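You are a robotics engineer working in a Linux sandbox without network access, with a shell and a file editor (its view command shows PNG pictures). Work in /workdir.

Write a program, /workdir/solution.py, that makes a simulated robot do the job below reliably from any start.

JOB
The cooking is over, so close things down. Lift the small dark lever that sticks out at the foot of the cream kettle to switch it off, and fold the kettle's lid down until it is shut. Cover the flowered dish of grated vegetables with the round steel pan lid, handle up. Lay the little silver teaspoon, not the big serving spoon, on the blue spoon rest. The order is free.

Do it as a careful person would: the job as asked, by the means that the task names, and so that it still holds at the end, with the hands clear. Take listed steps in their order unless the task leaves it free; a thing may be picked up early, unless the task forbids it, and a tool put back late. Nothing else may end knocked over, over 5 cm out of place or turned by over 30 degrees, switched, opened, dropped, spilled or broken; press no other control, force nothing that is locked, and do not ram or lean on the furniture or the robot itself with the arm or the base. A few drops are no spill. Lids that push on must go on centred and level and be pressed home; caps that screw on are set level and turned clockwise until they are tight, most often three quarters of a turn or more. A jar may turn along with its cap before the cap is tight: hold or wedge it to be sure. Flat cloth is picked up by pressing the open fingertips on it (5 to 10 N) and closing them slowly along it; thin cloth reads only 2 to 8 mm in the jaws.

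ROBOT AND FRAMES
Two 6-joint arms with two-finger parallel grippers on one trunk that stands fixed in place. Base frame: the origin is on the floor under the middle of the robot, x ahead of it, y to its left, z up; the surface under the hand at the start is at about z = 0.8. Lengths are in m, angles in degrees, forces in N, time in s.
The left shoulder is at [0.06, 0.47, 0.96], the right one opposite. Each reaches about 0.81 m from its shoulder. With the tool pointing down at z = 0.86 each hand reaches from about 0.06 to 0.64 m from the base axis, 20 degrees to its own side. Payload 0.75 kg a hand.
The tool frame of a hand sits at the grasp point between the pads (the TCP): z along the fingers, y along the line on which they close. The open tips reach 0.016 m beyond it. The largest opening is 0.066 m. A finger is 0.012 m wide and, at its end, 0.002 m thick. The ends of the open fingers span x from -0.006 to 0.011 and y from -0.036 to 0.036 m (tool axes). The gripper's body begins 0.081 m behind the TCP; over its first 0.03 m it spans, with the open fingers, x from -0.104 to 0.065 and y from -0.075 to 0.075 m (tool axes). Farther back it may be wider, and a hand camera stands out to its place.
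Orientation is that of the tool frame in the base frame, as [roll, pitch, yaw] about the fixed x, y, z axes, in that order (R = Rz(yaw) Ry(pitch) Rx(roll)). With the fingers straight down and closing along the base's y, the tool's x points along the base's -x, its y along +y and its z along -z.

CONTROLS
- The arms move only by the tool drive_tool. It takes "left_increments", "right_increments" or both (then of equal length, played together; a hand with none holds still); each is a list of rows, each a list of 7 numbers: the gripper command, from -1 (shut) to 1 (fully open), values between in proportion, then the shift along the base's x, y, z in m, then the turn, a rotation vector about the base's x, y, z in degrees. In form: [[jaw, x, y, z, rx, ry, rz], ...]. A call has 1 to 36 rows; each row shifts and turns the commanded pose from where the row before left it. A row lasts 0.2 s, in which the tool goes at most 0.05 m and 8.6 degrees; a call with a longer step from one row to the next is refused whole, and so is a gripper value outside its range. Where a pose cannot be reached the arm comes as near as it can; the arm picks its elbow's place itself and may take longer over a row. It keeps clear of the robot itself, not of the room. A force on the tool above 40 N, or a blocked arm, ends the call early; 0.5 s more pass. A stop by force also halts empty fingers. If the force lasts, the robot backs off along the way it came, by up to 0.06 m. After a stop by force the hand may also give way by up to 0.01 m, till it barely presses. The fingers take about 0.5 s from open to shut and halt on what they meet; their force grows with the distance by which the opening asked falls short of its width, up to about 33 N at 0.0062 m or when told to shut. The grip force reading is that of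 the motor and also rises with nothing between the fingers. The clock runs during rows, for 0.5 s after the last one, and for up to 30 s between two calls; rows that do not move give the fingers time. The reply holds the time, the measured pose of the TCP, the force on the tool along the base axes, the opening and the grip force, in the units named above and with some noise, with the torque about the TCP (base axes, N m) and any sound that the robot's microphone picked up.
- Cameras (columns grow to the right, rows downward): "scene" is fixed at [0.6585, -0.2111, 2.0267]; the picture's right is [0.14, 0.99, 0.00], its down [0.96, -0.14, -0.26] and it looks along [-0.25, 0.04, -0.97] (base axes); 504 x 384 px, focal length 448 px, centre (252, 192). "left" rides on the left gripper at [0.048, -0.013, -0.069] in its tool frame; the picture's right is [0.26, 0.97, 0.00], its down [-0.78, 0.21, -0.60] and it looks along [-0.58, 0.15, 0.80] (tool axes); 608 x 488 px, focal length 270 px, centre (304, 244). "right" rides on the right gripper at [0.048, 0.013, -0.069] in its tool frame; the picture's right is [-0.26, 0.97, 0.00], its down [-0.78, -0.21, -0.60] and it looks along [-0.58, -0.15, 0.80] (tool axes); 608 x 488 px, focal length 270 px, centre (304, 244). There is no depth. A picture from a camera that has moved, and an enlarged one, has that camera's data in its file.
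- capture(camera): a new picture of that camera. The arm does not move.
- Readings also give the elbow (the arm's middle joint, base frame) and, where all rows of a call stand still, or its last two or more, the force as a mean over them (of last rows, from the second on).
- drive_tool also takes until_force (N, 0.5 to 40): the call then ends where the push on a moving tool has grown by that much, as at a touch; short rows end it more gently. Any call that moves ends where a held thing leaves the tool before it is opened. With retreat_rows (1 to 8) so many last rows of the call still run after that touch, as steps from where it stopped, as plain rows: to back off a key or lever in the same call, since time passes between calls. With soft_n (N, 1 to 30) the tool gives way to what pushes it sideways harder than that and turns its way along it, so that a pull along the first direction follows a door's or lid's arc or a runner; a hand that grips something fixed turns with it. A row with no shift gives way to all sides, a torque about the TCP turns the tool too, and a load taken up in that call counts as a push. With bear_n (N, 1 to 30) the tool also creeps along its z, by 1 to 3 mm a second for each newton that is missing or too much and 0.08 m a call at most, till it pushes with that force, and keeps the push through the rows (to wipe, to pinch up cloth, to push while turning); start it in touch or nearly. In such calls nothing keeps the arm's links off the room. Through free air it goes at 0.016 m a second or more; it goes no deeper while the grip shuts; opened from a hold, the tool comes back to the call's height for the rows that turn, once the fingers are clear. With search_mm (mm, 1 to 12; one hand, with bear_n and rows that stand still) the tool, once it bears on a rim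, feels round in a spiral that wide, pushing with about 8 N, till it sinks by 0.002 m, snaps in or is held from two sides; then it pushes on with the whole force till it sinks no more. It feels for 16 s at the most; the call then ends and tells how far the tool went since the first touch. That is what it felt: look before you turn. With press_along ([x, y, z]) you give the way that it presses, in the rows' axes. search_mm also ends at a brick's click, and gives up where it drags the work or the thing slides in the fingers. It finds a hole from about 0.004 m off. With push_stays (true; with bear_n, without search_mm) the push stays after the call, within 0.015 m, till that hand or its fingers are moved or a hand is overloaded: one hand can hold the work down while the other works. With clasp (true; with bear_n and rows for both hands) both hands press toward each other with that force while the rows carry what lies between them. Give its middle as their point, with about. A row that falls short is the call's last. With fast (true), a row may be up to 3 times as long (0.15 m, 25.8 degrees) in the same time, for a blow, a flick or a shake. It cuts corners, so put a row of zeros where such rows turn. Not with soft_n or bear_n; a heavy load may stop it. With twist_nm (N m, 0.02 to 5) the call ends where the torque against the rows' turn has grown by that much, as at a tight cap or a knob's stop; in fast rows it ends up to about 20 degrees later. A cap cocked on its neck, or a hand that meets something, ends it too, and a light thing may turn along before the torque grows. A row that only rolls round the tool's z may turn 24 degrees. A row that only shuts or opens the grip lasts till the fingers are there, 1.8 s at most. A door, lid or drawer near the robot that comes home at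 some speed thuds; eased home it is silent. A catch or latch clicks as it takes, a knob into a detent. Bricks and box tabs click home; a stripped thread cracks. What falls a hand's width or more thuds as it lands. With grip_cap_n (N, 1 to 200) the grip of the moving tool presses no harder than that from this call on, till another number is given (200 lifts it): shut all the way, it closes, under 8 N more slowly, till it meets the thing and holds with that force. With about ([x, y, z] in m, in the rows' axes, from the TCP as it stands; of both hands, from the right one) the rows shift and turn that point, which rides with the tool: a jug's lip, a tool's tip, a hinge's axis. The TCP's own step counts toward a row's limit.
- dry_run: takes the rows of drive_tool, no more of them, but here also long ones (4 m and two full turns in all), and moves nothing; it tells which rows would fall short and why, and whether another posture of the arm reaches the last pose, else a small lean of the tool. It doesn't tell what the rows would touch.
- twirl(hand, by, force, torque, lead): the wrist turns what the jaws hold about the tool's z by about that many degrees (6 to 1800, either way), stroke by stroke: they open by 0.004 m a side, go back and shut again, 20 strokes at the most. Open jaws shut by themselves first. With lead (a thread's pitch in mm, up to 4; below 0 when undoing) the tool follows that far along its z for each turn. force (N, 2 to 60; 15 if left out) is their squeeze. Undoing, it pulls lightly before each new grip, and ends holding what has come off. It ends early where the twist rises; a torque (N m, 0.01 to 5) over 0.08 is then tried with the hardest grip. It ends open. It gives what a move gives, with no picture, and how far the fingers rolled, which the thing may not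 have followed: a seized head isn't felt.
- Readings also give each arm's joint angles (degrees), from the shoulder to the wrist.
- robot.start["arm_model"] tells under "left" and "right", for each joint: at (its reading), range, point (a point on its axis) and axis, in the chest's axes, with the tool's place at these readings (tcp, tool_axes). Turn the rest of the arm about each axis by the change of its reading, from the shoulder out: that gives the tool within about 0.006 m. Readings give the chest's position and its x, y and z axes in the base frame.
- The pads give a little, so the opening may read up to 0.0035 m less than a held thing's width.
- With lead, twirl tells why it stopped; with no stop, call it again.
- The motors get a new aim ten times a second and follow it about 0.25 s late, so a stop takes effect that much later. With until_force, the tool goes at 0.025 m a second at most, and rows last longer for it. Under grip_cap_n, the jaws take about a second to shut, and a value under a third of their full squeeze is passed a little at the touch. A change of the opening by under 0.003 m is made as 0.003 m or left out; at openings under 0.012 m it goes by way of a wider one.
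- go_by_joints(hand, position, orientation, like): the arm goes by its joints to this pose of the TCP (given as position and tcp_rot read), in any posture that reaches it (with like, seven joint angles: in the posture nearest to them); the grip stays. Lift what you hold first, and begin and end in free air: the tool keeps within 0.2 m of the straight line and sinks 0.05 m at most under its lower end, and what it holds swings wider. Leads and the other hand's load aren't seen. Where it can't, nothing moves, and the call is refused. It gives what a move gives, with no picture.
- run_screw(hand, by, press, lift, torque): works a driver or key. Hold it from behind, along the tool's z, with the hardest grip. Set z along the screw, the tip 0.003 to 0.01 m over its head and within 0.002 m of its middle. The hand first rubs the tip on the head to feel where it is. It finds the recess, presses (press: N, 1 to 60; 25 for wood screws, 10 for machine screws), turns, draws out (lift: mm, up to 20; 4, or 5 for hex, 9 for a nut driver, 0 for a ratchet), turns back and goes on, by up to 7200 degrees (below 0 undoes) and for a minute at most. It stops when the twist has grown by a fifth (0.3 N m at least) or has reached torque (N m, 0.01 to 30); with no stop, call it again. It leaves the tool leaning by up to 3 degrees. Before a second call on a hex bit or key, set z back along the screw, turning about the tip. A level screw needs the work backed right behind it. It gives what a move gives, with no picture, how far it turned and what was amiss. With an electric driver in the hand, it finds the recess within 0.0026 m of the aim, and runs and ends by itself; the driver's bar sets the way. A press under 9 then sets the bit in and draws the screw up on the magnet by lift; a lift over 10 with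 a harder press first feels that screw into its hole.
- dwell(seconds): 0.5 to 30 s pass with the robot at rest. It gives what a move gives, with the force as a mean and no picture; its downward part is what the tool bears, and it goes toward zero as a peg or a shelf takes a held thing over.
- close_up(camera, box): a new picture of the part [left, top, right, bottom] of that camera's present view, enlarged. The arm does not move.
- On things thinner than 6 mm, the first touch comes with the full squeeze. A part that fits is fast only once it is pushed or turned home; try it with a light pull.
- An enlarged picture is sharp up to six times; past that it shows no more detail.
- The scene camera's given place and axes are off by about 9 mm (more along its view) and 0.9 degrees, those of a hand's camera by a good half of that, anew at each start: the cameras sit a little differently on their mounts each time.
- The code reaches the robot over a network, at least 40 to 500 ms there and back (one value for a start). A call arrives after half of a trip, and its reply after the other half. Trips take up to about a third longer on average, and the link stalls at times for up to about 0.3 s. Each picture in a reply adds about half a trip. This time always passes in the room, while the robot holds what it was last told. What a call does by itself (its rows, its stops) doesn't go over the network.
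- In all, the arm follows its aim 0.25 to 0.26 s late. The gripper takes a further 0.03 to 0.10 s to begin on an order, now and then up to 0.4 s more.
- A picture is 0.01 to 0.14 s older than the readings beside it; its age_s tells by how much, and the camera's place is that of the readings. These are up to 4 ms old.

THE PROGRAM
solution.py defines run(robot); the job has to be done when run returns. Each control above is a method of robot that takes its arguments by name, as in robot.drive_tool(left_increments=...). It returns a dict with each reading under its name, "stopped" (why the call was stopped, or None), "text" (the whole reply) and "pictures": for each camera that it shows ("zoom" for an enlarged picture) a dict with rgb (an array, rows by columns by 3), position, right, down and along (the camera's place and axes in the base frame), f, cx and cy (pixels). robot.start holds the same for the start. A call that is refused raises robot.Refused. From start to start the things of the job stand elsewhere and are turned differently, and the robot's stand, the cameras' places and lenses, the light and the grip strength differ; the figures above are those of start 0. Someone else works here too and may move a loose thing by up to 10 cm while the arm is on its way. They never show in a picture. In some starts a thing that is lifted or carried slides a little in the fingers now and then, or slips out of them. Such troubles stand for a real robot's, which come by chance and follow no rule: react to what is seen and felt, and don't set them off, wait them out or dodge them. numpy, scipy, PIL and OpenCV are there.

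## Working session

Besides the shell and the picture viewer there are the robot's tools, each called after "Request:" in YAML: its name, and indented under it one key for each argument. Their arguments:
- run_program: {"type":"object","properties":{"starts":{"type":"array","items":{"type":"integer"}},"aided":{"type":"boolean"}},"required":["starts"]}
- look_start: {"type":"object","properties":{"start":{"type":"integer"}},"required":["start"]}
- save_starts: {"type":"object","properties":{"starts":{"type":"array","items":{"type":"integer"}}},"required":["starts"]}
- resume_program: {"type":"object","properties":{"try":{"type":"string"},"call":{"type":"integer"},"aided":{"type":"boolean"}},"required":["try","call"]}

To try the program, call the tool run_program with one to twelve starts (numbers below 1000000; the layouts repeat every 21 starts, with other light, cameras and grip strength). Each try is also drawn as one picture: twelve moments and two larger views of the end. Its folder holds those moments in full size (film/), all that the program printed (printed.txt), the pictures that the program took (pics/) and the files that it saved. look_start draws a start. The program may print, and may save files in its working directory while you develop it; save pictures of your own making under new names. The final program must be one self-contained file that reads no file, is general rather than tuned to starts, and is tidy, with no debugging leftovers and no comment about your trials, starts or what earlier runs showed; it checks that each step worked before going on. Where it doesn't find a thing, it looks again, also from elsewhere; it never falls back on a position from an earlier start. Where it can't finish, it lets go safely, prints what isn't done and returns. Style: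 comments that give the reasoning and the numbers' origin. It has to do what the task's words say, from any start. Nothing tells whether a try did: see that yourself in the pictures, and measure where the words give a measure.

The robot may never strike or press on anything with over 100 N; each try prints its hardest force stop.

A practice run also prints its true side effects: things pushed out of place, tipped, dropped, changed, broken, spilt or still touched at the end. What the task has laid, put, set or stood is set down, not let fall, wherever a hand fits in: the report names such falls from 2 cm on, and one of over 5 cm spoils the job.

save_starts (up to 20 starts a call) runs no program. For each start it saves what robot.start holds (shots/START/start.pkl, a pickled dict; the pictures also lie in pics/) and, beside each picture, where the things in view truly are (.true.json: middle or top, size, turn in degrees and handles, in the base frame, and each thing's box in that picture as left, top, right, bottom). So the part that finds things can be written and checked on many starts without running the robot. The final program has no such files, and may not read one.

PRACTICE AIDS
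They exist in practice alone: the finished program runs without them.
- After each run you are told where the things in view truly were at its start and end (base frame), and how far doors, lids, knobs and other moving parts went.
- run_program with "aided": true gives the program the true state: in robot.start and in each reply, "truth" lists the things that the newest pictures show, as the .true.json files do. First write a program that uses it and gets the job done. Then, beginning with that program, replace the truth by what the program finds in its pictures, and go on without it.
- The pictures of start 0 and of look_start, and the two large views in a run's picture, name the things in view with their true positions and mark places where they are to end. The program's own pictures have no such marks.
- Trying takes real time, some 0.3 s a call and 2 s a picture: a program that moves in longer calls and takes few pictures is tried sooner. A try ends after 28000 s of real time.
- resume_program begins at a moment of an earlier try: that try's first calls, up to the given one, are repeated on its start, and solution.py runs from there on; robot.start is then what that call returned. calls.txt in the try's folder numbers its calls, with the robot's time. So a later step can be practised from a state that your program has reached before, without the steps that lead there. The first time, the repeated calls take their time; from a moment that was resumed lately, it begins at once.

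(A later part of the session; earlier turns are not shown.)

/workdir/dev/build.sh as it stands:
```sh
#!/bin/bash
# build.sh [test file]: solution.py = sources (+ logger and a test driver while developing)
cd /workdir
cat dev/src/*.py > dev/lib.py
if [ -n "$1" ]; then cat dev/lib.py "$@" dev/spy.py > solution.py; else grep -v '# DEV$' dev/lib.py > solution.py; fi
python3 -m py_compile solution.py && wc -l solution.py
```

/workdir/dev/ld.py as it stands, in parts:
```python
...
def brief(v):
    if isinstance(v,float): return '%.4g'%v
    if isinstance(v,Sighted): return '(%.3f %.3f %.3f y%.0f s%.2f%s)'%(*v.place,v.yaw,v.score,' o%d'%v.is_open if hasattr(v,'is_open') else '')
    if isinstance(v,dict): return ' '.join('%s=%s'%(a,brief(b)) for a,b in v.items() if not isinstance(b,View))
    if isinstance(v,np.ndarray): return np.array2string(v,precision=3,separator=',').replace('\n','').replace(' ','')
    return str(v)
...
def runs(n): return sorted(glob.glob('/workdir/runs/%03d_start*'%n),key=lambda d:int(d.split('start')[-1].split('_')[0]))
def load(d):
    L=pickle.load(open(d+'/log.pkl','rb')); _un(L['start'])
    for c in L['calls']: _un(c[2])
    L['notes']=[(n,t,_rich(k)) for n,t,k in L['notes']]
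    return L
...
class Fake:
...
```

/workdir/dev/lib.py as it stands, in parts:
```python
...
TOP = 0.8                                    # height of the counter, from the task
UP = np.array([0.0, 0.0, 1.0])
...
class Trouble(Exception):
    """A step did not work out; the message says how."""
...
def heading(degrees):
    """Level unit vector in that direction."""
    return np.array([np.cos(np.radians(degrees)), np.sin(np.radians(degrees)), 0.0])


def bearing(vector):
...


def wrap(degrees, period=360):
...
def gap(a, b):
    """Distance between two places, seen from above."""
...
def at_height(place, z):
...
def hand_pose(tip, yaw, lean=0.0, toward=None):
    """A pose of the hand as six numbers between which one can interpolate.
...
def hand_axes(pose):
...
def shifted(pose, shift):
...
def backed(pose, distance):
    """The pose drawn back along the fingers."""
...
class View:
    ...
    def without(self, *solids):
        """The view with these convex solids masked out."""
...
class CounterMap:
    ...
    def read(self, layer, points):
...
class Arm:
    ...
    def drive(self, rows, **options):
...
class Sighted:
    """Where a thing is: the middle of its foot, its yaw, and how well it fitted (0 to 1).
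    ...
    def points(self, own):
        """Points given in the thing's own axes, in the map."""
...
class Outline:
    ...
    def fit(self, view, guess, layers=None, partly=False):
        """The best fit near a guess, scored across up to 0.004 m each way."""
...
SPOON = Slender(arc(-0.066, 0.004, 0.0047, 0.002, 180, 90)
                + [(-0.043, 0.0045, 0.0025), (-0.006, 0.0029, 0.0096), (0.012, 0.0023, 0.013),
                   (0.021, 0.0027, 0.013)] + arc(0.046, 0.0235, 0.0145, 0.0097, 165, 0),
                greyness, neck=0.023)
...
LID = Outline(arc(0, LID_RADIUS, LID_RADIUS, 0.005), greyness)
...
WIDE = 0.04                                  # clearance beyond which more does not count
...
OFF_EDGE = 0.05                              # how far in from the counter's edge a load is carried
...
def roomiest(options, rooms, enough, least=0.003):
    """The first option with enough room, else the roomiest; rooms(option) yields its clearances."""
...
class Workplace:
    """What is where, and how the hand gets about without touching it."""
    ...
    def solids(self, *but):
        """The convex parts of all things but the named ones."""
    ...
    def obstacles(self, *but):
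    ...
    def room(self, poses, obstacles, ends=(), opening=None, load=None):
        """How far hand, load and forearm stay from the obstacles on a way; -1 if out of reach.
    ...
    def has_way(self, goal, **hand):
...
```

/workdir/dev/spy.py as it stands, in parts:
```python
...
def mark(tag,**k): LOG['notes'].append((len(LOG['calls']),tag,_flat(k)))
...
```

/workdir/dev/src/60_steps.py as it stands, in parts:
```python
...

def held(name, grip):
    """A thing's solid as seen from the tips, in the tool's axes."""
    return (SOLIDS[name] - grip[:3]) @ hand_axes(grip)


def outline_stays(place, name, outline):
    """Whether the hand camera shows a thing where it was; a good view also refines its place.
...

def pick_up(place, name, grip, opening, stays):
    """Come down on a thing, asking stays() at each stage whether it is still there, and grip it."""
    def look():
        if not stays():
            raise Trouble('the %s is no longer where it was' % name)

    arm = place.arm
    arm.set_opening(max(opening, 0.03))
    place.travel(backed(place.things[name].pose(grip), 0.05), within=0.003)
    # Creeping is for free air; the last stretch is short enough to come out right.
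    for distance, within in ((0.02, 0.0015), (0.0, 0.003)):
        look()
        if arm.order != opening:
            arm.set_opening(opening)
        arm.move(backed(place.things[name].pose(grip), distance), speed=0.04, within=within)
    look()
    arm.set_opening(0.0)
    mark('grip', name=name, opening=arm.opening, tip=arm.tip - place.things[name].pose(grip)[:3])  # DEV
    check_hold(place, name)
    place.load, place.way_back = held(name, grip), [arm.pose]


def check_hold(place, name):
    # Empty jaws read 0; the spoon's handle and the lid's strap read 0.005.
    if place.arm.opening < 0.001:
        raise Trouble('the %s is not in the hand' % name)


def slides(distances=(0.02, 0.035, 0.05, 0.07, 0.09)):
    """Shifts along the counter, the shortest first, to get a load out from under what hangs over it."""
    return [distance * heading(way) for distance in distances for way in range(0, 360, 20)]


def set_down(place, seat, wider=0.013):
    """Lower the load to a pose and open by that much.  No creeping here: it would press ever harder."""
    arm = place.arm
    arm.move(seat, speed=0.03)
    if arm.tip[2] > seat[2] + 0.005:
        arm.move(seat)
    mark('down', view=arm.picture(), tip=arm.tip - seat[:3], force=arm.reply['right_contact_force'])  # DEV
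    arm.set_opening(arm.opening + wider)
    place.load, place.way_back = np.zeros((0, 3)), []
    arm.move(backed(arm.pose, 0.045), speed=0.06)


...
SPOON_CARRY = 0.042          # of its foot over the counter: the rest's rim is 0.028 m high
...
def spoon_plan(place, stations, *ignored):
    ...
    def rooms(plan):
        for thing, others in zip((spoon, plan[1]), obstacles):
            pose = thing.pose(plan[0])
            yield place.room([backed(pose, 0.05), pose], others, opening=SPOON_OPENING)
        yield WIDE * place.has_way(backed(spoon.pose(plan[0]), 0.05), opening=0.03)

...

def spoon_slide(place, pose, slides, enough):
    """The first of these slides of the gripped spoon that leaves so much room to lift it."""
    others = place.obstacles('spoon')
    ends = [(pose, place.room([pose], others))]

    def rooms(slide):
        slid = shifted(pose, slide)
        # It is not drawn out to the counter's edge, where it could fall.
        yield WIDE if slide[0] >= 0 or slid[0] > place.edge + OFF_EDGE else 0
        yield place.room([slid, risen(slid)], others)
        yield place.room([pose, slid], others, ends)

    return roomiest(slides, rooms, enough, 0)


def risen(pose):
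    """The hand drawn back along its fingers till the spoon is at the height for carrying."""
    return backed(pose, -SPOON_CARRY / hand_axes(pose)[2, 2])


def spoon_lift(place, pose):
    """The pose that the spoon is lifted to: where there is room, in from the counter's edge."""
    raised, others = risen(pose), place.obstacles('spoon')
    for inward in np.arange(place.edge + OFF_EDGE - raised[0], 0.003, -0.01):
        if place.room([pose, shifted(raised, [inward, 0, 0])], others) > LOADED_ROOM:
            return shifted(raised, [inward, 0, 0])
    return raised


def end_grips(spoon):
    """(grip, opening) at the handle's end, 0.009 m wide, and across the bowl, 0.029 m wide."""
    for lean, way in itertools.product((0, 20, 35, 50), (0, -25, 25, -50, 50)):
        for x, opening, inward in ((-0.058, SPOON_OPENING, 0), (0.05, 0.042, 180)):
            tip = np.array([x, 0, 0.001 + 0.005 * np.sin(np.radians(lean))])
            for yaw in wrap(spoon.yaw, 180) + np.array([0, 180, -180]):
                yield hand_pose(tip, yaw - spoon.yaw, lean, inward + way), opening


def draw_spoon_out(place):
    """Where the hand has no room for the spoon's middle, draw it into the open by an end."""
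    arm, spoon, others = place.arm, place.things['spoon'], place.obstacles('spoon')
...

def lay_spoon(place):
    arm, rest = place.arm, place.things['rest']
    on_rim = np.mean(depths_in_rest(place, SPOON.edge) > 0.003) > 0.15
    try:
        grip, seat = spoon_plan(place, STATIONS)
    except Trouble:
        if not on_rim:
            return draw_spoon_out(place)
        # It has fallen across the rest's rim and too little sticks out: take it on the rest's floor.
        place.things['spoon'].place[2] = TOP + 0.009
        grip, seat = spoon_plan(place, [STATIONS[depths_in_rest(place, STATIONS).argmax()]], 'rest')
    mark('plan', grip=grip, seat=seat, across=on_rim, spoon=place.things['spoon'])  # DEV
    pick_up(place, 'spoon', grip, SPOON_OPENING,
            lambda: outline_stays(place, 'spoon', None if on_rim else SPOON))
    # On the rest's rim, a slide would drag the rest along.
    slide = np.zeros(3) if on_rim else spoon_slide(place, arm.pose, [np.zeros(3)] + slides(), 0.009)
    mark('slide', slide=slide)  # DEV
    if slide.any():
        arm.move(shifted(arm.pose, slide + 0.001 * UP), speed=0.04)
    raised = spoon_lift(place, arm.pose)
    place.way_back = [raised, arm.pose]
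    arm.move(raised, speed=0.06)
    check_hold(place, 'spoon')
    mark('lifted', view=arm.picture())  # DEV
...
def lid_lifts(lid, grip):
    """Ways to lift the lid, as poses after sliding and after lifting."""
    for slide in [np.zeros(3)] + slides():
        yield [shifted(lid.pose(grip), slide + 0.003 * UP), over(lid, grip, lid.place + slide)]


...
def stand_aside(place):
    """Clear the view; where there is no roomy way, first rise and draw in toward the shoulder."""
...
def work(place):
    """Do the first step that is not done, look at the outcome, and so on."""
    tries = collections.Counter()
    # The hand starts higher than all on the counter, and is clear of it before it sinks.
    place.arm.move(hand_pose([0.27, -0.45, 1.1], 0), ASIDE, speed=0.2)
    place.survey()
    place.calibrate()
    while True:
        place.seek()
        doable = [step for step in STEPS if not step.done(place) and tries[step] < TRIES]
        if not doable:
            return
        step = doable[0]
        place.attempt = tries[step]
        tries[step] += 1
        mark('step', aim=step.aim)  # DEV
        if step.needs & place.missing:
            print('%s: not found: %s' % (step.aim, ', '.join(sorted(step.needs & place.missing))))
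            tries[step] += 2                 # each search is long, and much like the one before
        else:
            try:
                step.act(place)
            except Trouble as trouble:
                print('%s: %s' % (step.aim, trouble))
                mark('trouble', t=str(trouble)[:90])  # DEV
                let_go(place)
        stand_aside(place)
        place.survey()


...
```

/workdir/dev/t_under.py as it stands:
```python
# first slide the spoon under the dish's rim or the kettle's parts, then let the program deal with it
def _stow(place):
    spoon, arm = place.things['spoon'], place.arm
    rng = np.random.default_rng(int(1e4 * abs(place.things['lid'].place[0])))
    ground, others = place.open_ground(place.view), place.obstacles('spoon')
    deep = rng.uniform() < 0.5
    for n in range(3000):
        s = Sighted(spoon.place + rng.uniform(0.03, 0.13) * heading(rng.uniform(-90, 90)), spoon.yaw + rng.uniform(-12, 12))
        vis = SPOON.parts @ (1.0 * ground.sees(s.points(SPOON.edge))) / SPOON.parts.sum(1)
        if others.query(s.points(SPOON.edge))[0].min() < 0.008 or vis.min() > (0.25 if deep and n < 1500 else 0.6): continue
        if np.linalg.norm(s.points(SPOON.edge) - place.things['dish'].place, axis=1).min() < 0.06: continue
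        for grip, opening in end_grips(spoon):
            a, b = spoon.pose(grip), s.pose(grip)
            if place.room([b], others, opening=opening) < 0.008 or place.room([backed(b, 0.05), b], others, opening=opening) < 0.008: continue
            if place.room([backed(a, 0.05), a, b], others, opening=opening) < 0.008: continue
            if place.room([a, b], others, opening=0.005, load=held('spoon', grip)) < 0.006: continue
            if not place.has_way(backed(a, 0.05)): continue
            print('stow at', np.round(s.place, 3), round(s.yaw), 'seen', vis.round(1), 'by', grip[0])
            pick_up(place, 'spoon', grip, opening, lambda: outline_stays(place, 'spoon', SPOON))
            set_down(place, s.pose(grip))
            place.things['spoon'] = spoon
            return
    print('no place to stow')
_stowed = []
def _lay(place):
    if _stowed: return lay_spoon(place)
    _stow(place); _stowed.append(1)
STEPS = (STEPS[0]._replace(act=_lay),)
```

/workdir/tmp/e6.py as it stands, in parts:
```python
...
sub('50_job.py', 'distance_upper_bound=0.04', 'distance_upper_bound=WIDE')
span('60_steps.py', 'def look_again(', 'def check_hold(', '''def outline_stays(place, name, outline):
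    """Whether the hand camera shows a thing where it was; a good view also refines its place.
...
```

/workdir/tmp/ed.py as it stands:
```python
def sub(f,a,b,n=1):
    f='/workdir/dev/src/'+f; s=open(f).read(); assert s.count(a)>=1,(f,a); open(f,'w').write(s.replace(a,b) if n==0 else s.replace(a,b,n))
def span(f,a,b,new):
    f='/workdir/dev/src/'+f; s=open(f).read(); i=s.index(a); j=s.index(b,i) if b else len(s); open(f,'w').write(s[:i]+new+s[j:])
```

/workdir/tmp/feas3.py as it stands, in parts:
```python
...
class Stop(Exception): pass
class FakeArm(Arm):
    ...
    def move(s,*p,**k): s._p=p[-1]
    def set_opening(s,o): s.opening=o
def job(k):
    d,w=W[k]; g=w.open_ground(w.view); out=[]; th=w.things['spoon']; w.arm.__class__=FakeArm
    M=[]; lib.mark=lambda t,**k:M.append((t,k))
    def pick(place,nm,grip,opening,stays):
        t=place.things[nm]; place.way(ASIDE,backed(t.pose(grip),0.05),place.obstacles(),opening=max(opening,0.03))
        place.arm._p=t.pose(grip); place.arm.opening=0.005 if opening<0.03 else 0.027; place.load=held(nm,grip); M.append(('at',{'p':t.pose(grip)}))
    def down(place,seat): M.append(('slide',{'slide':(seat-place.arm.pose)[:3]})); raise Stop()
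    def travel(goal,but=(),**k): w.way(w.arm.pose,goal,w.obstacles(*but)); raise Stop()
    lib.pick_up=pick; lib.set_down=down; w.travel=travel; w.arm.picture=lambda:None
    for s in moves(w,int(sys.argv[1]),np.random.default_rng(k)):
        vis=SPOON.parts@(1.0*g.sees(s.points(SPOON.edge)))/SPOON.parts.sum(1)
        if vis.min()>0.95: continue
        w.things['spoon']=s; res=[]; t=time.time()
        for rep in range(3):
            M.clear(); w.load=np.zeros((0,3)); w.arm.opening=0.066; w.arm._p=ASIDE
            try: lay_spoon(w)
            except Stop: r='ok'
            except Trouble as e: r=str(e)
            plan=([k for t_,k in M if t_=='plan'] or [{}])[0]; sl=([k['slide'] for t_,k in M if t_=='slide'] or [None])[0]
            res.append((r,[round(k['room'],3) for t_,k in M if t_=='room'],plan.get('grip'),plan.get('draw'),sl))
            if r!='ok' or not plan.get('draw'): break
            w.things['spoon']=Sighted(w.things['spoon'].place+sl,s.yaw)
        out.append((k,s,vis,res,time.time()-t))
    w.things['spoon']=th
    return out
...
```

View /workdir/tmp/m.png

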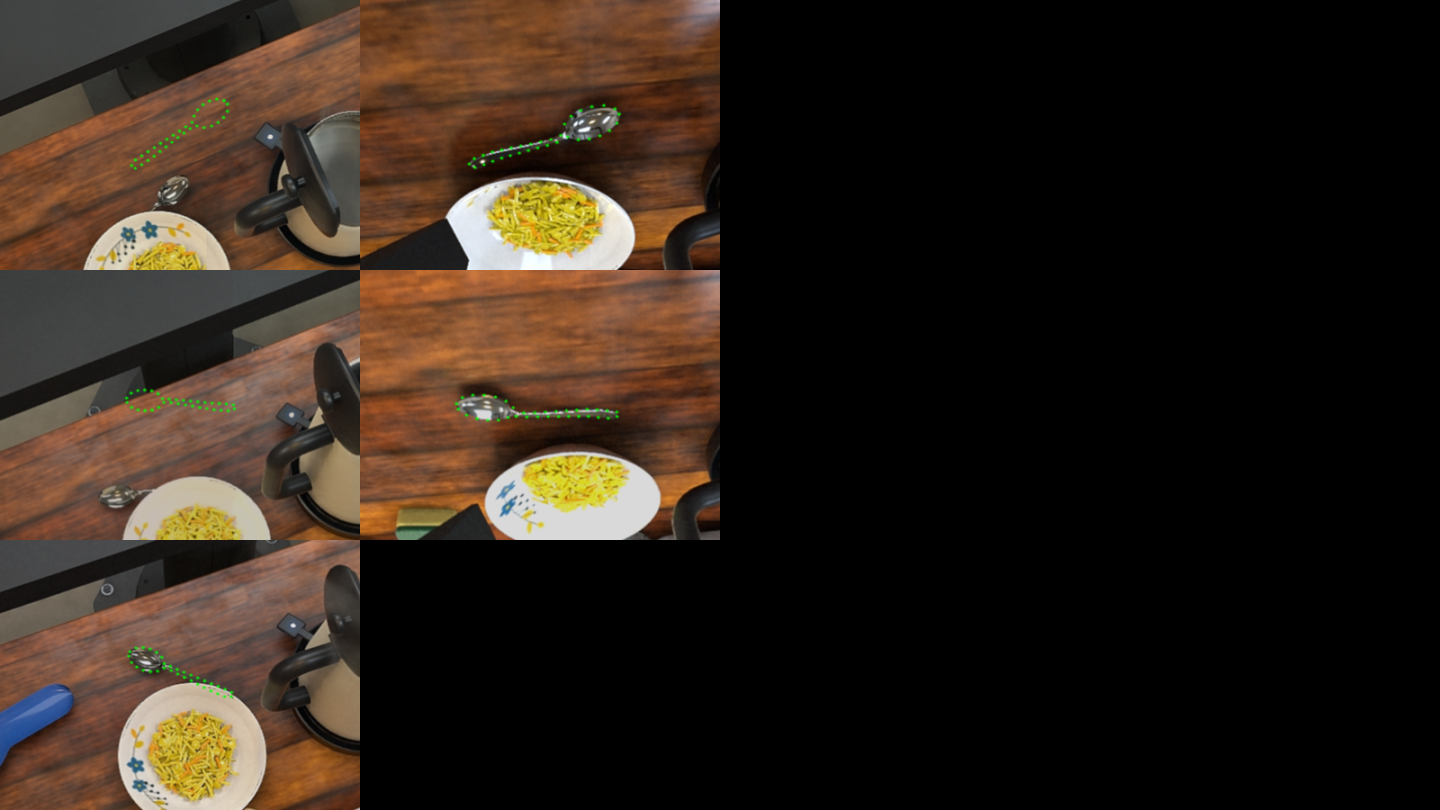

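```bash
cd /workdir && python3 - <<'E'
import sys; sys.path.insert(0,'tmp')
from ed import *
span('60_steps.py','def pick_up','def check_hold','''def come_down(place, name, grip, opening, stays):
    """Bring the tips to a thing, asking stays() at each stage whether it is still there."""
    def look():
        if not stays():
            raise Trouble('the %s is no longer where it was' % name)

    arm = place.arm
    arm.set_opening(max(opening, LOOK_THROUGH))
    place.travel(backed(place.things[name].pose(grip), 0.05), within=0.003)
    # Creeping is for free air; the last stretch is short enough to come out right.
    for distance, within in ((0.02, 0.0015), (0.0, 0.003)):
        look()
        if arm.order != opening:
            arm.set_opening(opening)
        arm.move(backed(place.things[name].pose(grip), distance), speed=0.04, within=within)
    look()


def pick_up(place, name, grip, opening, stays):
    arm = place.arm
    come_down(place, name, grip, opening, stays)
    arm.set_opening(0.0)
    mark('grip', name=name, opening=arm.opening, tip=arm.tip - place.things[name].pose(grip)[:3])  # DEV
    check_hold(place, name)
    place.load, place.way_back = held(name, grip), [arm.pose]


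''')
sub('60_steps.py','''def held(name, grip):''','''LOOK_THROUGH = 0.03          # an opening that lets the hand camera see what it comes to


def held(name, grip):''')
span('60_steps.py','def slides(','def set_down','''def slides():
    """Shifts along the counter, from none up, to get a thing out from under what hangs over it."""
    return [np.zeros(3)] + [distance * heading(way) for distance in (0.02, 0.035, 0.05, 0.07, 0.09)
                            for way in range(0, 360, 20)]


''')
sub('60_steps.py','for slide in [np.zeros(3)] + slides():','for slide in slides():')
sub('60_steps.py','backed(spoon.pose(plan[0]), 0.05), opening=0.03)','backed(spoon.pose(plan[0]), 0.05), opening=LOOK_THROUGH)')
span('60_steps.py','def spoon_slide','def spoon_lift','''def risen(pose):
    """The hand drawn back along its fingers till the spoon is at the height for carrying."""
    return backed(pose, -SPOON_CARRY / hand_axes(pose)[2, 2])


def inland(place, pose, slide):
    """No room for a slide that ends near the counter's edge, where the spoon could fall."""
    return WIDE if slide[0] >= 0 or pose[0] + slide[0] > place.edge + OFF_EDGE else 0


def spoon_slide(place, pose):
    """The shortest slide of the gripped spoon after which nothing hangs over it."""
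    others = place.obstacles('spoon')
    ends = [(pose, place.room([pose], others))]

    def rooms(slide):
        slid = shifted(pose, slide)
        yield inland(place, pose, slide)
        yield place.room([slid, risen(slid)], others)
        yield place.room([pose, slid], others, ends)

    return roomiest(slides(), rooms, 0.009, 0)


''')
span('60_steps.py','def end_grips','def lay_spoon','''def spoon_touches(spoon):
    """Poses of the shut hand with the tips' lower edge in the spoon's bowl or on its other end."""
    for lean, x, way in itertools.product((10, 25, 38, 50), (0.05, -0.056), range(0, 360, 30)):
        # The tips are 0.01 m wide, and both places lie 0.003 m over the counter.
        tip = np.array([x, 0, 0.003]) + 0.005 * hand_axes(hand_pose(UP, way + 180, lean, way))[:, 0]
        for yaw in wrap(spoon.yaw + way, 180) + np.array([0, 180, -180]):
            yield hand_pose(tip, yaw - spoon.yaw, lean, way)


def draw_spoon_out(place):
    """Where the hand has no room to grip the spoon, press on an end and draw it into the open."""
    arm, spoon, others = place.arm, place.things['spoon'], place.obstacles('spoon')

    def touch_rooms(touch):
        pose = spoon.pose(touch)
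        yield place.room([backed(pose, 0.05), pose], others, opening=0)
        yield WIDE * place.has_way(backed(pose, 0.05), opening=LOOK_THROUGH)

    touch = roomiest(spoon_touches(spoon), touch_rooms, 0.01)
    pose, far_end = spoon.pose(touch), spoon.points([-touch[0], 0, 0])

    def slide_rooms(slide):
        # The spoon trails behind the tips; its middle is to end with 0.035 m free all round.
        end = at_height(pose[:3] + slide, TOP)
        middle = end + abs(touch[0]) * heading(bearing(far_end - end))
        yield min(inland(place, pose, slide), WIDE * (gap(end, far_end) > gap(pose, far_end)))
        yield others.query(np.linspace(middle, middle + 0.1 * UP, 10))[0].min()
        yield 4 * place.room([pose, shifted(pose, slide)], others, opening=0)

    slide = roomiest(slides(), slide_rooms, 0.035, 0.01)
    mark('plan', grip=touch, draw=True)  # DEV
    mark('slide', slide=slide)  # DEV
    come_down(place, 'spoon', touch, 0.0, lambda: outline_stays(place, 'spoon', SPOON))
    # One second to feel the push, which needs to be only a few newtons, then 0.03 m a second at most.
    arm.drive([np.r_[-1, np.zeros(6)]] * 5 + [np.r_[-1, slide / 15, 0, 0, 0]] * 15,
              bear_n=4, press_along=[0, 0, -1])
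    mark('drawn', tip=arm.tip - pose[:3], text=arm.reply['text'][:0])  # DEV
    arm.move(backed(arm.pose, 0.045), speed=0.06)


''')
sub('60_steps.py','spoon_slide(place, arm.pose, [np.zeros(3)] + slides(), 0.009)','spoon_slide(place, arm.pose)')
E
python3 - <<'E'
s=open('/workdir/tmp/feas3.py').read()
s=s.replace("lib.pick_up=pick;","lib.pick_up=pick; lib.come_down=cd;").replace("    def down(","    def cd(place,nm,grip,opening,stays): raise Stop()\n    def down(")
s=s.replace("w.things['spoon']=Sighted(w.things['spoon'].place+sl,s.yaw)","""o=w.things['spoon']; x=plan['grip'][0]; e=o.points([x,0,0])+sl; b=bearing(o.points([-x,0,0])-e)
            w.things['spoon']=Sighted(e+abs(x)*heading(b),b+180*(x>0))""")
open('/workdir/tmp/feas3.py','w').write(s)
s=open('/workdir/dev/t_under.py').read()
s=s.replace("def _stow(place):","""def end_grips(spoon):
    for lean in (0, 20, 35, 48):
        for x, opening, ways in ((0.003, 0.02, (0, 180)), (0.05, 0.042, (180,)), (-0.035, 0.02, (0,))):
            for way in ways:
                tip = np.array([x, 0, (0.001 if x < 0 else 0.004) + 0.005 * np.sin(np.radians(lean))])
                for yaw in wrap(spoon.yaw, 180) + np.array([0, 180, -180]):
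                    yield hand_pose(tip, yaw - spoon.yaw, lean, way), opening
def _stow(place):""")
s=s.replace("    if _stowed: return lay_spoon(place)\n","    if _stowed and _stowed.pop() == 1 and int(1e4 * abs(place.things['lid'].place[1])) % 4: _stowed.append(2); return draw_spoon_out(place)\n    if _done: _stowed.append(2); return lay_spoon(place)\n").replace("_stowed = []","_stowed, _done = [], []").replace("_stow(place); _stowed.append(1)","_stow(place); _stowed.append(1); _done.append(1)").replace("range(3000)","range(800)").replace("n < 1500","n < 400")
open('/workdir/dev/t_under.py','w').write(s)
E
dev/build.sh dev/t_under.py; timeout 560 python3 tmp/feas3.py 20 | cut -c1-230
```

```text
2106 solution.py
133 of 420 bad 0 drawn 18 time max 16.500287771224976
7 (0.405 -0.079 0.800 y77 s0.00) [0.1 0. ] ok [0.025, 0.003, 0.012] [0.05,-0.003,0.007,-0.,-50.,-90.] [-0.047,0.017,0.] | ok [0.025, 0.025, 0.01, 0.025, 0.009, 0.014] [0.003,0.,0.008,-0.,-42.,-0.] [0.,0.,0.] 17s
7 (0.409 -0.082 0.800 y63 s0.00) [0. 0.] ok [0.025, 0.025, 0.01, 0.031] [-0.054,-0.003,0.007,25.,-43.301,-60.] [-0.069,-0.058,0.] | ok [0.025, 0.01, 0.025, 0.009, 0.014] [0.003,0.,0.006,24.,0.,0.] [-0.015,0.013,0.] 13s
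7 (0.396 -0.075 0.800 y78 s0.00) [0.2 0.1] ok [0.025, 0.025, 0.01, 0.035] [0.052,-0.003,0.007,25.,-43.301,-60.] [-0.066,0.024,0.] | ok [0.025, 0.01, 0.025, 0.009, 0.014] [0.003,0.,0.005,-0.,-12.,0.] [-0.015,0.013,0.] 13s
7 (0.396 -0.086 0.800 y72 s0.00) [0.1 0.2] ok [0.025, 0.025, 0.025, 0.01, 0.015] [-0.054,-0.003,0.006,19.,-32.909,120.] [-0.035,-0.061,0.] | ok [0.025, 0.025, 0.025, 0.01, 0.025, 0.009, 0.014] [-0.015,0.,0.007,35.,0.,0.] [-0.02,0.
14 (0.387 -0.177 0.800 y268 s0.00) [0.  0.8] ok [0.025, 0.025, 0.025, 0.01, 0.035] [0.046,0.002,0.004,-8.66,5.,-390.] [-0.066,-0.024,0.] | ok [0.025, 0.01, 0.025, 0.009, 0.014] [0.003,0.,0.004,0.,0.,-180.] [-0.019,0.007,0.] 6s
14 (0.378 -0.115 0.800 y266 s0.00) [0.5 0.3] ok [0.025, 0.025, 0.01, 0.035] [-0.056,0.005,0.005,0.,25.,-90.] [-0.054,0.045,0.] | ok [0.025, 0.01, 0.025, 0.009, 0.014] [0.003,0.,0.004,0.,0.,180.] [-0.003,0.02,0.] 8s
19 (0.369 -0.148 0.800 y99 s0.00) [0.2 1. ] ok [0.025, 0.025, 0.01, 0.035] [0.048,-0.004,0.004,-5.,-8.66,60.] [-0.038,0.032,0.] | ok [0.025, 0.025, 0.025, 0.025, 0.025, 0.01, 0.025, 0.009, 0.014] [0.003,0.,0.005,-0.,-12.,-180.] [-
19 (0.318 -0.027 0.800 y109 s0.00) [1.  0.9] ok [0.025, 0.025, 0.004, 0.025, 0.009, 0.014] [-0.035,0.,0.003,24.,0.,0.] [-0.015,0.013,0.] 4s
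8 (0.382 -0.125 0.800 y233 s0.00) [0.1 0.8] ok [0.025, 0.025, 0.025, 0.025, 0.025, 0.025, 0.01, 0.035] [0.048,0.004,0.004,-5.,8.66,-60.] [-0.05,0.,0.] | ok [0.025, 0.025, 0.01, 0.025, 0.009, 0.014] [0.003,0.,0.005,-12.,0.,-180.] [
8 (0.388 -0.135 0.800 y243 s0.00) [0.1 0.6] ok [0.025, 0.025, 0.025, 0.01, 0.035] [0.048,0.004,0.005,-12.5,21.651,-240.] [-0.066,0.024,0.] | ok [0.025, 0.025, 0.01, 0.025, 0.009, 0.014] [0.003,0.,0.004,0.,0.,0.] [0.003,0.02,0.] 6s
8 (0.393 -0.146 0.800 y240 s0.00) [0.  0.6] ok [0.025, 0.025, 0.025, 0.025, 0.01, 0.035] [0.048,0.004,0.005,-12.5,21.651,-60.] [-0.07,0.,0.] | ok [0.025, 0.025, 0.01, 0.025, 0.009, 0.014] [0.003,0.,0.005,-12.,0.,-180.] [-0.003,0.0
1 (0.346 -0.087 0.800 y272 s0.00) [0.2 0.5] ok [0.025, 0.025, 0.025, 0.01, 0.035] [0.048,0.004,0.005,-12.5,21.651,-60.] [-0.054,-0.045,0.] | ok [0.025, 0.025, 0.01, 0.025, 0.009, 0.014] [0.003,0.,0.004,0.,0.,-360.] [0.,0.,0.] 6s
0 (0.398 -0.225 0.800 y248 s0.00) [0.7 1. ] ok [0.025, 0.025, 0.025, 0.025, 0.025, 0.01, 0.035] [0.048,0.004,0.004,-5.,8.66,-60.] [-0.047,-0.017,0.] | ok [0.025, 0.025, 0.01, 0.025, 0.009, 0.014] [0.003,0.,0.005,-12.,0.,-180.] [-0
12 (0.388 -0.191 0.800 y276 s0.00) [0.2 0.5] ok [0.025, 0.025, 0.01, 0.03] [0.048,0.004,0.005,-12.5,21.651,-60.] [-0.07,0.,0.] | ok [0.025, 0.025, 0.01, 0.025, 0.009, 0.014] [0.003,0.,0.005,-12.,0.,-360.] [-0.003,0.02,0.] 8s
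12 (0.385 -0.202 0.800 y291 s0.00) [0.4 0.5] ok [0.025, 0.025, 0.025, 0.01, 0.035] [-0.052,0.002,0.005,21.651,12.5,-150.] [-0.054,0.045,0.] | ok [0.025, 0.025, 0.01, 0.025, 0.009, 0.014] [0.003,0.,0.005,12.,0.,180.] [-0.01,0.017,0
12 (0.384 -0.192 0.800 y275 s0.00) [0.3 0.6] ok [0.025, 0.025, 0.025, 0.025, 0.01, 0.035] [0.048,0.004,0.005,-12.5,21.651,-60.] [-0.085,0.031,0.] | ok [0.025, 0.025, 0.01, 0.025, 0.009, 0.014] [0.003,0.,0.005,-12.,0.,-180.] [0.003
15 (0.404 -0.186 0.800 y105 s0.00) [0.  0.4] ok [0.025, 0.025, 0.025, 0.01, 0.035] [0.048,-0.003,0.006,-19.,-32.909,60.] [-0.045,0.078,0.] | ok [0.025, 0.025, 0.025, 0.01, 0.025, 0.009, 0.014] [0.003,0.,0.005,-0.,-12.,0.] [-0.01,0
15 (0.404 -0.185 0.800 y112 s0.00) [0.  0.5] ok [0.025, 0.025, 0.025, 0.01, 0.035] [0.047,-0.002,0.006,-32.909,-19.,30.] [-0.045,0.078,0.] | ok [0.025, 0.01, 0.025, 0.009, 0.014] [0.003,0.,0.004,0.,0.,0.] [-0.015,0.013,0.] 10s
15 (0.387 -0.182 0.800 y128 s0.00) [0.1 1. ] ok [0.025, 0.025, 0.025, 0.01, 0.035] [0.054,0.002,0.004,8.66,5.,30.] [-0.038,0.032,0.] | ok [0.025, 0.01, 0.025, 0.009, 0.014] [0.003,0.,0.004,0.,0.,0.] [-0.02,0.,0.] 6s
```

Request:
run_program:
  starts: [201,203,205,206,211,212]

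```text
start 201: the program ran to its end; ended at 135 s after 78 calls; force stops 0; side effects: none; picture: runs/032_start201/film.png
truly, at the start (base frame, m): kettle switch middle [0.344, 0.025, 0.829], turned to 14.0 degrees (shut 0.0, open 14.0); kettle lid middle [0.441, 0.027, 1.072], turned to 81.7 degrees (shut 0.0, open 82.0); steel pan lid middle [0.66, -0.132, 0.817], turned -90.0 degrees; flowered bowl middle [0.46, -0.15, 0.825], turned -90.0 degrees; teaspoon middle [0.319, -0.138, 0.807], turned -78.0 degrees; spoon rest middle [0.393, -0.424, 0.814], turned -77.0 degrees; kettle middle [0.44, 0.049, 0.914], turned -90.0 degrees; place mat middle [0.362, 0.605, 0.803], turned -90.0 degrees
truly, at the end (base frame, m): kettle switch middle [0.344, 0.025, 0.829], turned to 14.0 degrees (shut 0.0, open 14.0); kettle lid middle [0.441, 0.027, 1.072], turned to 81.7 degrees (shut 0.0, open 82.0); steel pan lid middle [0.66, -0.132, 0.817], turned -90.0 degrees; flowered bowl middle [0.46, -0.15, 0.825], turned -90.0 degrees; teaspoon middle [0.388, -0.435, 0.817], turned -78.0 degrees; spoon rest middle [0.393, -0.424, 0.814], turned -77.0 degrees; place mat middle [0.362, 0.605, 0.803], turned -90.0 degrees
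truly, parts that move: kettle switch turns from 0 (shut) to 14 (open) degrees: 14 at the start, 14 to 14 on the way, 14 at the end; kettle lid turns from 0 (shut) to 82 (open) degrees: 81.7 at the start, 81.7 to 81.7 on the way, 81.7 at the end; small plate knob turns from 0 (shut) to -250 (open) degrees: -0 at the start, -0 to -0 on the way, -0 at the end
stow at [ 0.364 -0.095  0.8  ] 294 seen [1.  0.5] by -0.035
calls 78 pics 44 cpu 47

start 203: the program ran to its end; ended at 160 s after 95 calls; force stops 0; side effects: none; picture: runs/032_start203/film.png
truly, at the start (base frame, m): kettle switch middle [0.344, 0.025, 0.829], turned to 14.0 degrees (shut 0.0, open 14.0); kettle lid middle [0.441, 0.027, 1.072], turned to 81.7 degrees (shut 0.0, open 82.0); steel pan lid middle [0.66, -0.132, 0.817], turned -90.0 degrees; flowered bowl middle [0.46, -0.15, 0.825], turned -90.0 degrees; teaspoon middle [0.309, -0.144, 0.807], turned -87.0 degrees; spoon rest middle [0.333, -0.383, 0.814], turned -112.0 degrees; place mat middle [0.362, 0.605, 0.803], turned -90.0 degrees; kettle middle [0.44, 0.049, 0.914], turned -90.0 degrees
truly, at the end (base frame, m): kettle switch middle [0.344, 0.025, 0.829], turned to 14.0 degrees (shut 0.0, open 14.0); kettle lid middle [0.441, 0.027, 1.072], turned to 81.7 degrees (shut 0.0, open 82.0); steel pan lid middle [0.66, -0.132, 0.817], turned -90.0 degrees; flowered bowl middle [0.46, -0.15, 0.825], turned -90.0 degrees; teaspoon middle [0.322, -0.384, 0.817], turned -114.0 degrees; spoon rest middle [0.333, -0.383, 0.814], turned -112.0 degrees; place mat middle [0.362, 0.605, 0.803], turned -90.0 degrees
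truly, parts that move: kettle switch turns from 0 (shut) to 14 (open) degrees: 14 at the start, 14 to 14 on the way, 14 at the end; kettle lid turns from 0 (shut) to 82 (open) degrees: 81.7 at the start, 81.7 to 81.7 on the way, 81.7 at the end; small plate knob turns from 0 (shut) to -250 (open) degrees: -0 at the start, -0 to -0 on the way, -0 at the end; cutlery drawer slides from 0 (shut) to 330 (open) mm: 0 at the start, 0 to 0 on the way, 0 at the end
stow at [ 0.395 -0.178  0.8  ] 270 seen [0.  0.9] by 0.05
calls 95 pics 51 cpu 56

start 205: the program ran to its end; ended at 157 s after 97 calls; force stops 0; side effects: none; picture: runs/032_start205/film.png
truly, at the start (base frame, m): kettle switch middle [0.344, 0.025, 0.829], turned to 14.0 degrees (shut 0.0, open 14.0); kettle lid middle [0.441, 0.027, 1.072], turned to 81.7 degrees (shut 0.0, open 82.0); steel pan lid middle [0.66, -0.132, 0.817], turned -90.0 degrees; flowered bowl middle [0.46, -0.15, 0.825], turned -90.0 degrees; teaspoon middle [0.306, -0.17, 0.807], turned 80.0 degrees; spoon rest middle [0.354, -0.361, 0.814], turned -1.0 degrees; place mat middle [0.362, 0.605, 0.803], turned -90.0 degrees; kettle middle [0.44, 0.048, 0.914], turned -90.0 degrees
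truly, at the end (base frame, m): kettle switch middle [0.344, 0.025, 0.829], turned to 14.0 degrees (shut 0.0, open 14.0); kettle lid middle [0.441, 0.027, 1.072], turned to 81.7 degrees (shut 0.0, open 82.0); steel pan lid middle [0.66, -0.132, 0.817], turned -90.0 degrees; flowered bowl middle [0.46, -0.15, 0.825], turned -90.0 degrees; teaspoon middle [0.359, -0.368, 0.817], turned 0.0 degrees; spoon rest middle [0.354, -0.361, 0.814], turned -1.0 degrees; place mat middle [0.362, 0.605, 0.803], turned -90.0 degrees
truly, parts that move: kettle switch turns from 0 (shut) to 14 (open) degrees: 14 at the start, 14 to 14 on the way, 14 at the end; kettle lid turns from 0 (shut) to 82 (open) degrees: 81.7 at the start, 81.7 to 81.7 on the way, 81.7 at the end; small plate knob turns from 0 (shut) to -250 (open) degrees: -0 at the start, -0 to -0 on the way, -0 at the end; cutlery drawer slides from 0 (shut) to 330 (open) mm: 0 at the start, 0 to 0 on the way, 0 at the end
stow at [ 0.345 -0.168  0.8  ] 79 seen [1.  0.5] by -0.035
calls 97 pics 51 cpu 52

start 206: the program ran to its end; ended at 124 s after 86 calls; force stops 0; side effects: none; picture: runs/032_start206/film.png
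truly, at the start (base frame, m): kettle switch middle [0.344, -0.025, 0.829], turned to 14.0 degrees (shut 0.0, open 14.0); kettle lid middle [0.441, -0.023, 1.072], turned to 81.7 degrees (shut 0.0, open 82.0); steel pan lid middle [0.66, -0.182, 0.817], turned -90.0 degrees; flowered bowl middle [0.46, -0.2, 0.825], turned -90.0 degrees; teaspoon middle [0.288, -0.199, 0.807], turned -57.0 degrees; spoon rest middle [0.329, -0.42, 0.814], turned -165.0 degrees; place mat middle [0.362, 0.555, 0.803], turned -90.0 degrees; kettle middle [0.44, -0.001, 0.914], turned -90.0 degrees
truly, at the end (base frame, m): kettle switch middle [0.344, -0.025, 0.829], turned to 14.0 degrees (shut 0.0, open 14.0); kettle lid middle [0.441, -0.023, 1.072], turned to 81.7 degrees (shut 0.0, open 82.0); steel pan lid middle [0.66, -0.182, 0.817], turned -90.0 degrees; flowered bowl middle [0.46, -0.2, 0.825], turned -90.0 degrees; teaspoon middle [0.319, -0.416, 0.817], turned -166.0 degrees; spoon rest middle [0.329, -0.421, 0.814], turned -165.0 degrees; place mat middle [0.362, 0.555, 0.803], turned -90.0 degrees
truly, parts that move: kettle switch turns from 0 (shut) to 14 (open) degrees: 14 at the start, 14 to 14 on the way, 14 at the end; kettle lid turns from 0 (shut) to 82 (open) degrees: 81.7 at the start, 81.7 to 81.7 on the way, 81.7 at the end; small plate knob turns from 0 (shut) to -250 (open) degrees: -0 at the start, -0 to -0 on the way, -0 at the end; cutlery drawer slides from 0 (shut) to 330 (open) mm: 0 at the start, 0 to 0 on the way, 0 at the end
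stow at [ 0.367 -0.194  0.8  ] 305 seen [0.8 0. ] by -0.035
calls 86 pics 50 cpu 45

start 211: the program ran to its end; ended at 129 s after 76 calls; force stops 0; side effects: none; picture: runs/032_start211/film.png
truly, at the start (base frame, m): kettle switch middle [0.344, 0.075, 0.829], turned to 14.0 degrees (shut 0.0, open 14.0); kettle lid middle [0.441, 0.077, 1.072], turned to 81.7 degrees (shut 0.0, open 82.0); steel pan lid middle [0.66, -0.082, 0.817], turned -90.0 degrees; flowered bowl middle [0.426, -0.12, 0.825], turned 92.0 degrees; teaspoon middle [0.294, -0.045, 0.807], turned -83.0 degrees; spoon rest middle [0.369, -0.384, 0.814], turned 138.0 degrees; place mat middle [0.362, 0.655, 0.803], turned -90.0 degrees; kettle middle [0.44, 0.098, 0.914], turned -90.0 degrees
truly, at the end (base frame, m): kettle switch middle [0.344, 0.075, 0.829], turned to 14.0 degrees (shut 0.0, open 14.0); kettle lid middle [0.441, 0.077, 1.072], turned to 81.7 degrees (shut 0.0, open 82.0); steel pan lid middle [0.66, -0.082, 0.817], turned -90.0 degrees; flowered bowl middle [0.426, -0.12, 0.825], turned 92.0 degrees; teaspoon middle [0.365, -0.375, 0.818], turned 137.0 degrees; spoon rest middle [0.369, -0.384, 0.814], turned 137.0 degrees; place mat middle [0.362, 0.655, 0.803], turned -90.0 degrees
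truly, parts that move: kettle switch turns from 0 (shut) to 14 (open) degrees: 14 at the start, 14 to 14 on the way, 14 at the end; kettle lid turns from 0 (shut) to 82 (open) degrees: 81.7 at the start, 81.7 to 81.7 on the way, 81.7 at the end; small plate knob turns from 0 (shut) to -250 (open) degrees: -0 at the start, -0 to -0 on the way, -0 at the end; cutlery drawer slides from 0 (shut) to 330 (open) mm: 0 at the start, 0 to 0 on the way, 0 at the end
stow at [ 0.367 -0.09   0.8  ] 278 seen [0.8 0. ] by -0.035
calls 76 pics 35 cpu 43

start 212: the program ran to its end; ended at 190 s after 93 calls; force stops 0; side effects: none; picture: runs/032_start212/film.png
truly, at the start (base frame, m): kettle switch middle [0.344, 0.075, 0.829], turned to 14.0 degrees (shut 0.0, open 14.0); kettle lid middle [0.441, 0.077, 1.072], turned to 81.7 degrees (shut 0.0, open 82.0); steel pan lid middle [0.66, -0.082, 0.817], turned -90.0 degrees; flowered bowl middle [0.46, -0.1, 0.825], turned -90.0 degrees; teaspoon middle [0.299, -0.051, 0.807], turned 111.0 degrees; spoon rest middle [0.39, -0.357, 0.814], turned -77.0 degrees; place mat middle [0.362, 0.655, 0.803], turned -90.0 degrees
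truly, at the end (base frame, m): kettle switch middle [0.344, 0.075, 0.829], turned to 14.0 degrees (shut 0.0, open 14.0); kettle lid middle [0.441, 0.077, 1.072], turned to 81.7 degrees (shut 0.0, open 82.0); steel pan lid middle [0.66, -0.082, 0.817], turned -90.0 degrees; flowered bowl middle [0.46, -0.1, 0.825], turned -90.0 degrees; teaspoon middle [0.386, -0.371, 0.817], turned -77.0 degrees; spoon rest middle [0.39, -0.357, 0.814], turned -76.0 degrees; place mat middle [0.362, 0.655, 0.803], turned -90.0 degrees
truly, parts that move: kettle switch turns from 0 (shut) to 14 (open) degrees: 14 at the start, 14 to 14 on the way, 14 at the end; kettle lid turns from 0 (shut) to 82 (open) degrees: 81.7 at the start, 81.7 to 81.7 on the way, 81.7 at the end; small plate knob turns from 0 (shut) to -250 (open) degrees: -0 at the start, -0 to -0 on the way, -0 at the end
stow at [ 0.356 -0.077  0.8  ] 116 seen [0.6 1. ] by 0.05
the teaspoon on the rest: the spoon is no longer where it was
calls 93 pics 45 cpu 52
```

```bash
cd /workdir && cat > tmp/r3.py <<'E'
import sys; sys.path.insert(0,'dev')
from ld import *
for d in runs(int(sys.argv[1])):
    L=load(d); print(d)
    k0=([i for i,x in enumerate(L['notes']) if x[1]=='down']+[0])[0]
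    for n,t,k in L['notes'][k0:]:
        if t in('survey','seek'): print(' ',n,t,brief(k['things']['spoon']) if 'spoon' not in k['missing'] else '-')
        if t=='pick': print('     pick %.2f'%k['score'],brief(k['d'][:2]),end='')
        if t=='plan': print(' ',n,t,brief(k['grip']),k.get('draw',''))
        if t in('slide','grip','trouble','drawn'): print(' ',n,t,brief(k))
E
python3 tmp/r3.py 32
```

```text
/workdir/runs/032_start201
  47 survey (0.364 -0.095 0.800 y294 s0.70)
  47 plan [0.003,0.,0.006,24.,0.,-180.] 
     pick 0.80 [-0.,-0.002]     pick 0.80 [-0.,0.001]     pick 0.79 [0.,-0.001]  57 grip name=spoon opening=0.0048 tip=[-0.001,-0.,0.]
  57 slide slide=[-0.01,0.017,0.]
  78 survey (0.404 -0.432 0.800 y279 s0.80)
/workdir/runs/032_start203
  36 survey -
  44 seek (0.391 -0.179 0.800 y272 s0.85)
  44 plan [0.046,0.002,0.004,-8.66,5.,-210.] True
  44 slide slide=[-0.07,0.,0.]
     pick 0.73 [0.002,0.001]     pick 0.68 [0.004,0.002]     pick 0.46 [-0.002,0.001]  56 drawn tip=[-0.054,0.009,-0.] text=
  65 survey (0.327 -0.177 0.800 y272 s0.75)
  65 plan [0.003,0.,0.004,0.,0.,-180.] 
     pick 0.62 [0.001,-0.002]     pick 0.65 [0.002,-0.003]     pick 0.70 [0.001,0.001]  78 grip name=spoon opening=0.0043 tip=[-0.001,-0.002,-0.001]
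  78 slide slide=[0.,0.,0.]
  95 survey (0.322 -0.366 0.800 y243 s0.80)
/workdir/runs/032_start205
  38 survey -
  46 seek (0.343 -0.169 0.800 y79 s0.86)
  46 plan [-0.051,-0.,0.004,10.,0.,0.] True
  46 slide slide=[-0.033,-0.012,0.]
     pick 0.81 [0.001,0.003]     pick 0.42 [0.001,-0.001]     pick 0.31 [0.002,-0.002]  58 drawn tip=[-0.025,-0.006,-0.002] text=
  67 survey (0.316 -0.178 0.800 y77 s0.74)
  67 plan [0.003,0.,0.005,12.,0.,-180.] 
     pick 0.75 [0.001,0.003]     pick 0.65 [-0.,-0.]     pick 0.64 [0.,-0.001]  78 grip name=spoon opening=0.0046 tip=[0.,0.001,0.001]
  78 slide slide=[0.,0.,0.]
  97 survey (0.335 -0.349 0.800 y356 s0.70)
/workdir/runs/032_start206
  45 survey -
  53 seek (0.366 -0.192 0.800 y305 s0.80)
  53 plan [-0.015,0.,0.006,24.,0.,-180.] 
     pick 0.82 [0.001,-0.002]     pick 0.83 [-0.001,0.]     pick 0.86 [0.,0.]  65 grip name=spoon opening=0.0056 tip=[0.001,-0.003,-0.]
  65 slide slide=[-0.033,0.012,0.]
  86 survey (0.321 -0.421 0.800 y191 s0.89)
/workdir/runs/032_start211
  40 survey -
  48 seek (0.364 -0.091 0.800 y279 s0.86)
  48 plan [-0.035,0.,0.002,12.,0.,-180.] 
     pick 0.88 [0.002,-0.002]     pick 0.80 [-0.,-0.]     pick 0.81 [-0.,0.001]  60 grip name=spoon opening=0.007 tip=[-0.001,-0.002,-0.001]
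  60 slide slide=[-0.027,0.022,0.]
  76 survey (0.395 -0.391 0.800 y135 s0.81)
/workdir/runs/032_start212
  44 survey (0.355 -0.078 0.800 y116 s0.76)
  44 plan [0.055,-0.,0.004,10.,0.,-180.] True
  44 slide slide=[-0.006,0.034,0.]
     pick 0.80 [-0.,0.001]     pick 0.41 [0.004,0.001]     pick 0.16 [0.005,0.003]  55 trouble t=the spoon is no longer where it was
  64 survey (0.352 -0.079 0.800 y116 s0.77)
  64 plan [0.018,0.,0.006,-24.,0.,0.] 
     pick 0.78 [0.,-0.002]     pick 0.81 [-0.001,0.001]     pick 0.77 [-0.,-0.002]  75 grip name=spoon opening=0.0128 tip=[0.,-0.,-0.]
  75 slide slide=[-0.019,0.007,0.]
  93 survey (0.381 -0.375 0.800 y281 s0.91)
```

```bash
cd /workdir && python3 - <<'E'
import sys; sys.path.insert(0,'tmp')
from ed import *
sub('60_steps.py','''    come_down(place, 'spoon', touch, 0.0, lambda: outline_stays(place, 'spoon', SPOON))
    # One second to feel the push, which needs to be only a few newtons, then 0.03 m a second at most.
''','''    # Once shut, the fingers hide the spoon.
    come_down(place, 'spoon', touch, 0.0, lambda: arm.order == 0 or outline_stays(place, 'spoon', SPOON))
    # A second for the light push to build up, then 0.03 m a second at most.
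''')
sub('60_steps.py','''        if not doable:
            return
''','''        if not doable:
            return stand_aside(place)
''')
E
dev/build.sh dev/t_0.py
cat > tmp/r4.py <<'E'
import sys; sys.path.insert(0,'dev')
from ld import *
from multiprocessing import Pool
cv2.setNumThreads(1)
def job(d):
    try: L=load(d)
    except Exception: return ''
    w=Workplace(Fake(L['start'])); out=[]
    for n,t,k in L['notes']:
        if t in('survey','seek'): w.things=dict(k['things'])
        if t=='pick':
            O={'spoon':SPOON,'lid':LID}[k['name']]; th=w.things[k['name']]; v=k['view']
            a=O.fit(v,th,partly=True); b=O.fit(v.without(*w.solids('spoon','rest','lid','stirrer')),th,partly=True)
            if abs(a.score-b.score)>0.02 or gap(a.place,b.place)>0.001: out.append('%s %.2f/%d>%.2f/%d'%(k['name'][0],a.score,1e3*gap(a.place,th.place),b.score,1e3*gap(b.place,th.place)))
    return d[-12:]+' '+' '.join(out)
with Pool(2) as p: print('\n'.join(p.map(job,runs(21)+runs(28)+runs(29))))
E
python3 tmp/r4.py
```

```text
2070 solution.py
021_start105 
021_start106 
021_start107 
021_start108 
021_start109 
021_start110 
021_start111 
021_start112 
021_start113 
021_start114 
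021_start115 
028_start109 
028_start110 
028_start111 
028_start240 
028_start250 
028_start261 
028_start266 
028_start280 
028_start283 
028_start297 
029_start200 
029_start202 
029_start204 
029_start207 
029_start224 
```

```bash
cd /workdir && dev/build.sh && python3 tmp/unused.py && awk 'length>110' solution.py; md5sum solution.py; cp solution.py tmp/final_b.py
```

```text
2009 solution.py
unused ['__init__', '__init__', '__init__', '__init__', '__init__', '__init__', '__init__']
kettle_match unused local {'_stride'}
unused attrs []
[]
9e7a1665cd2ac20a8890574033e04efc  solution.py
```

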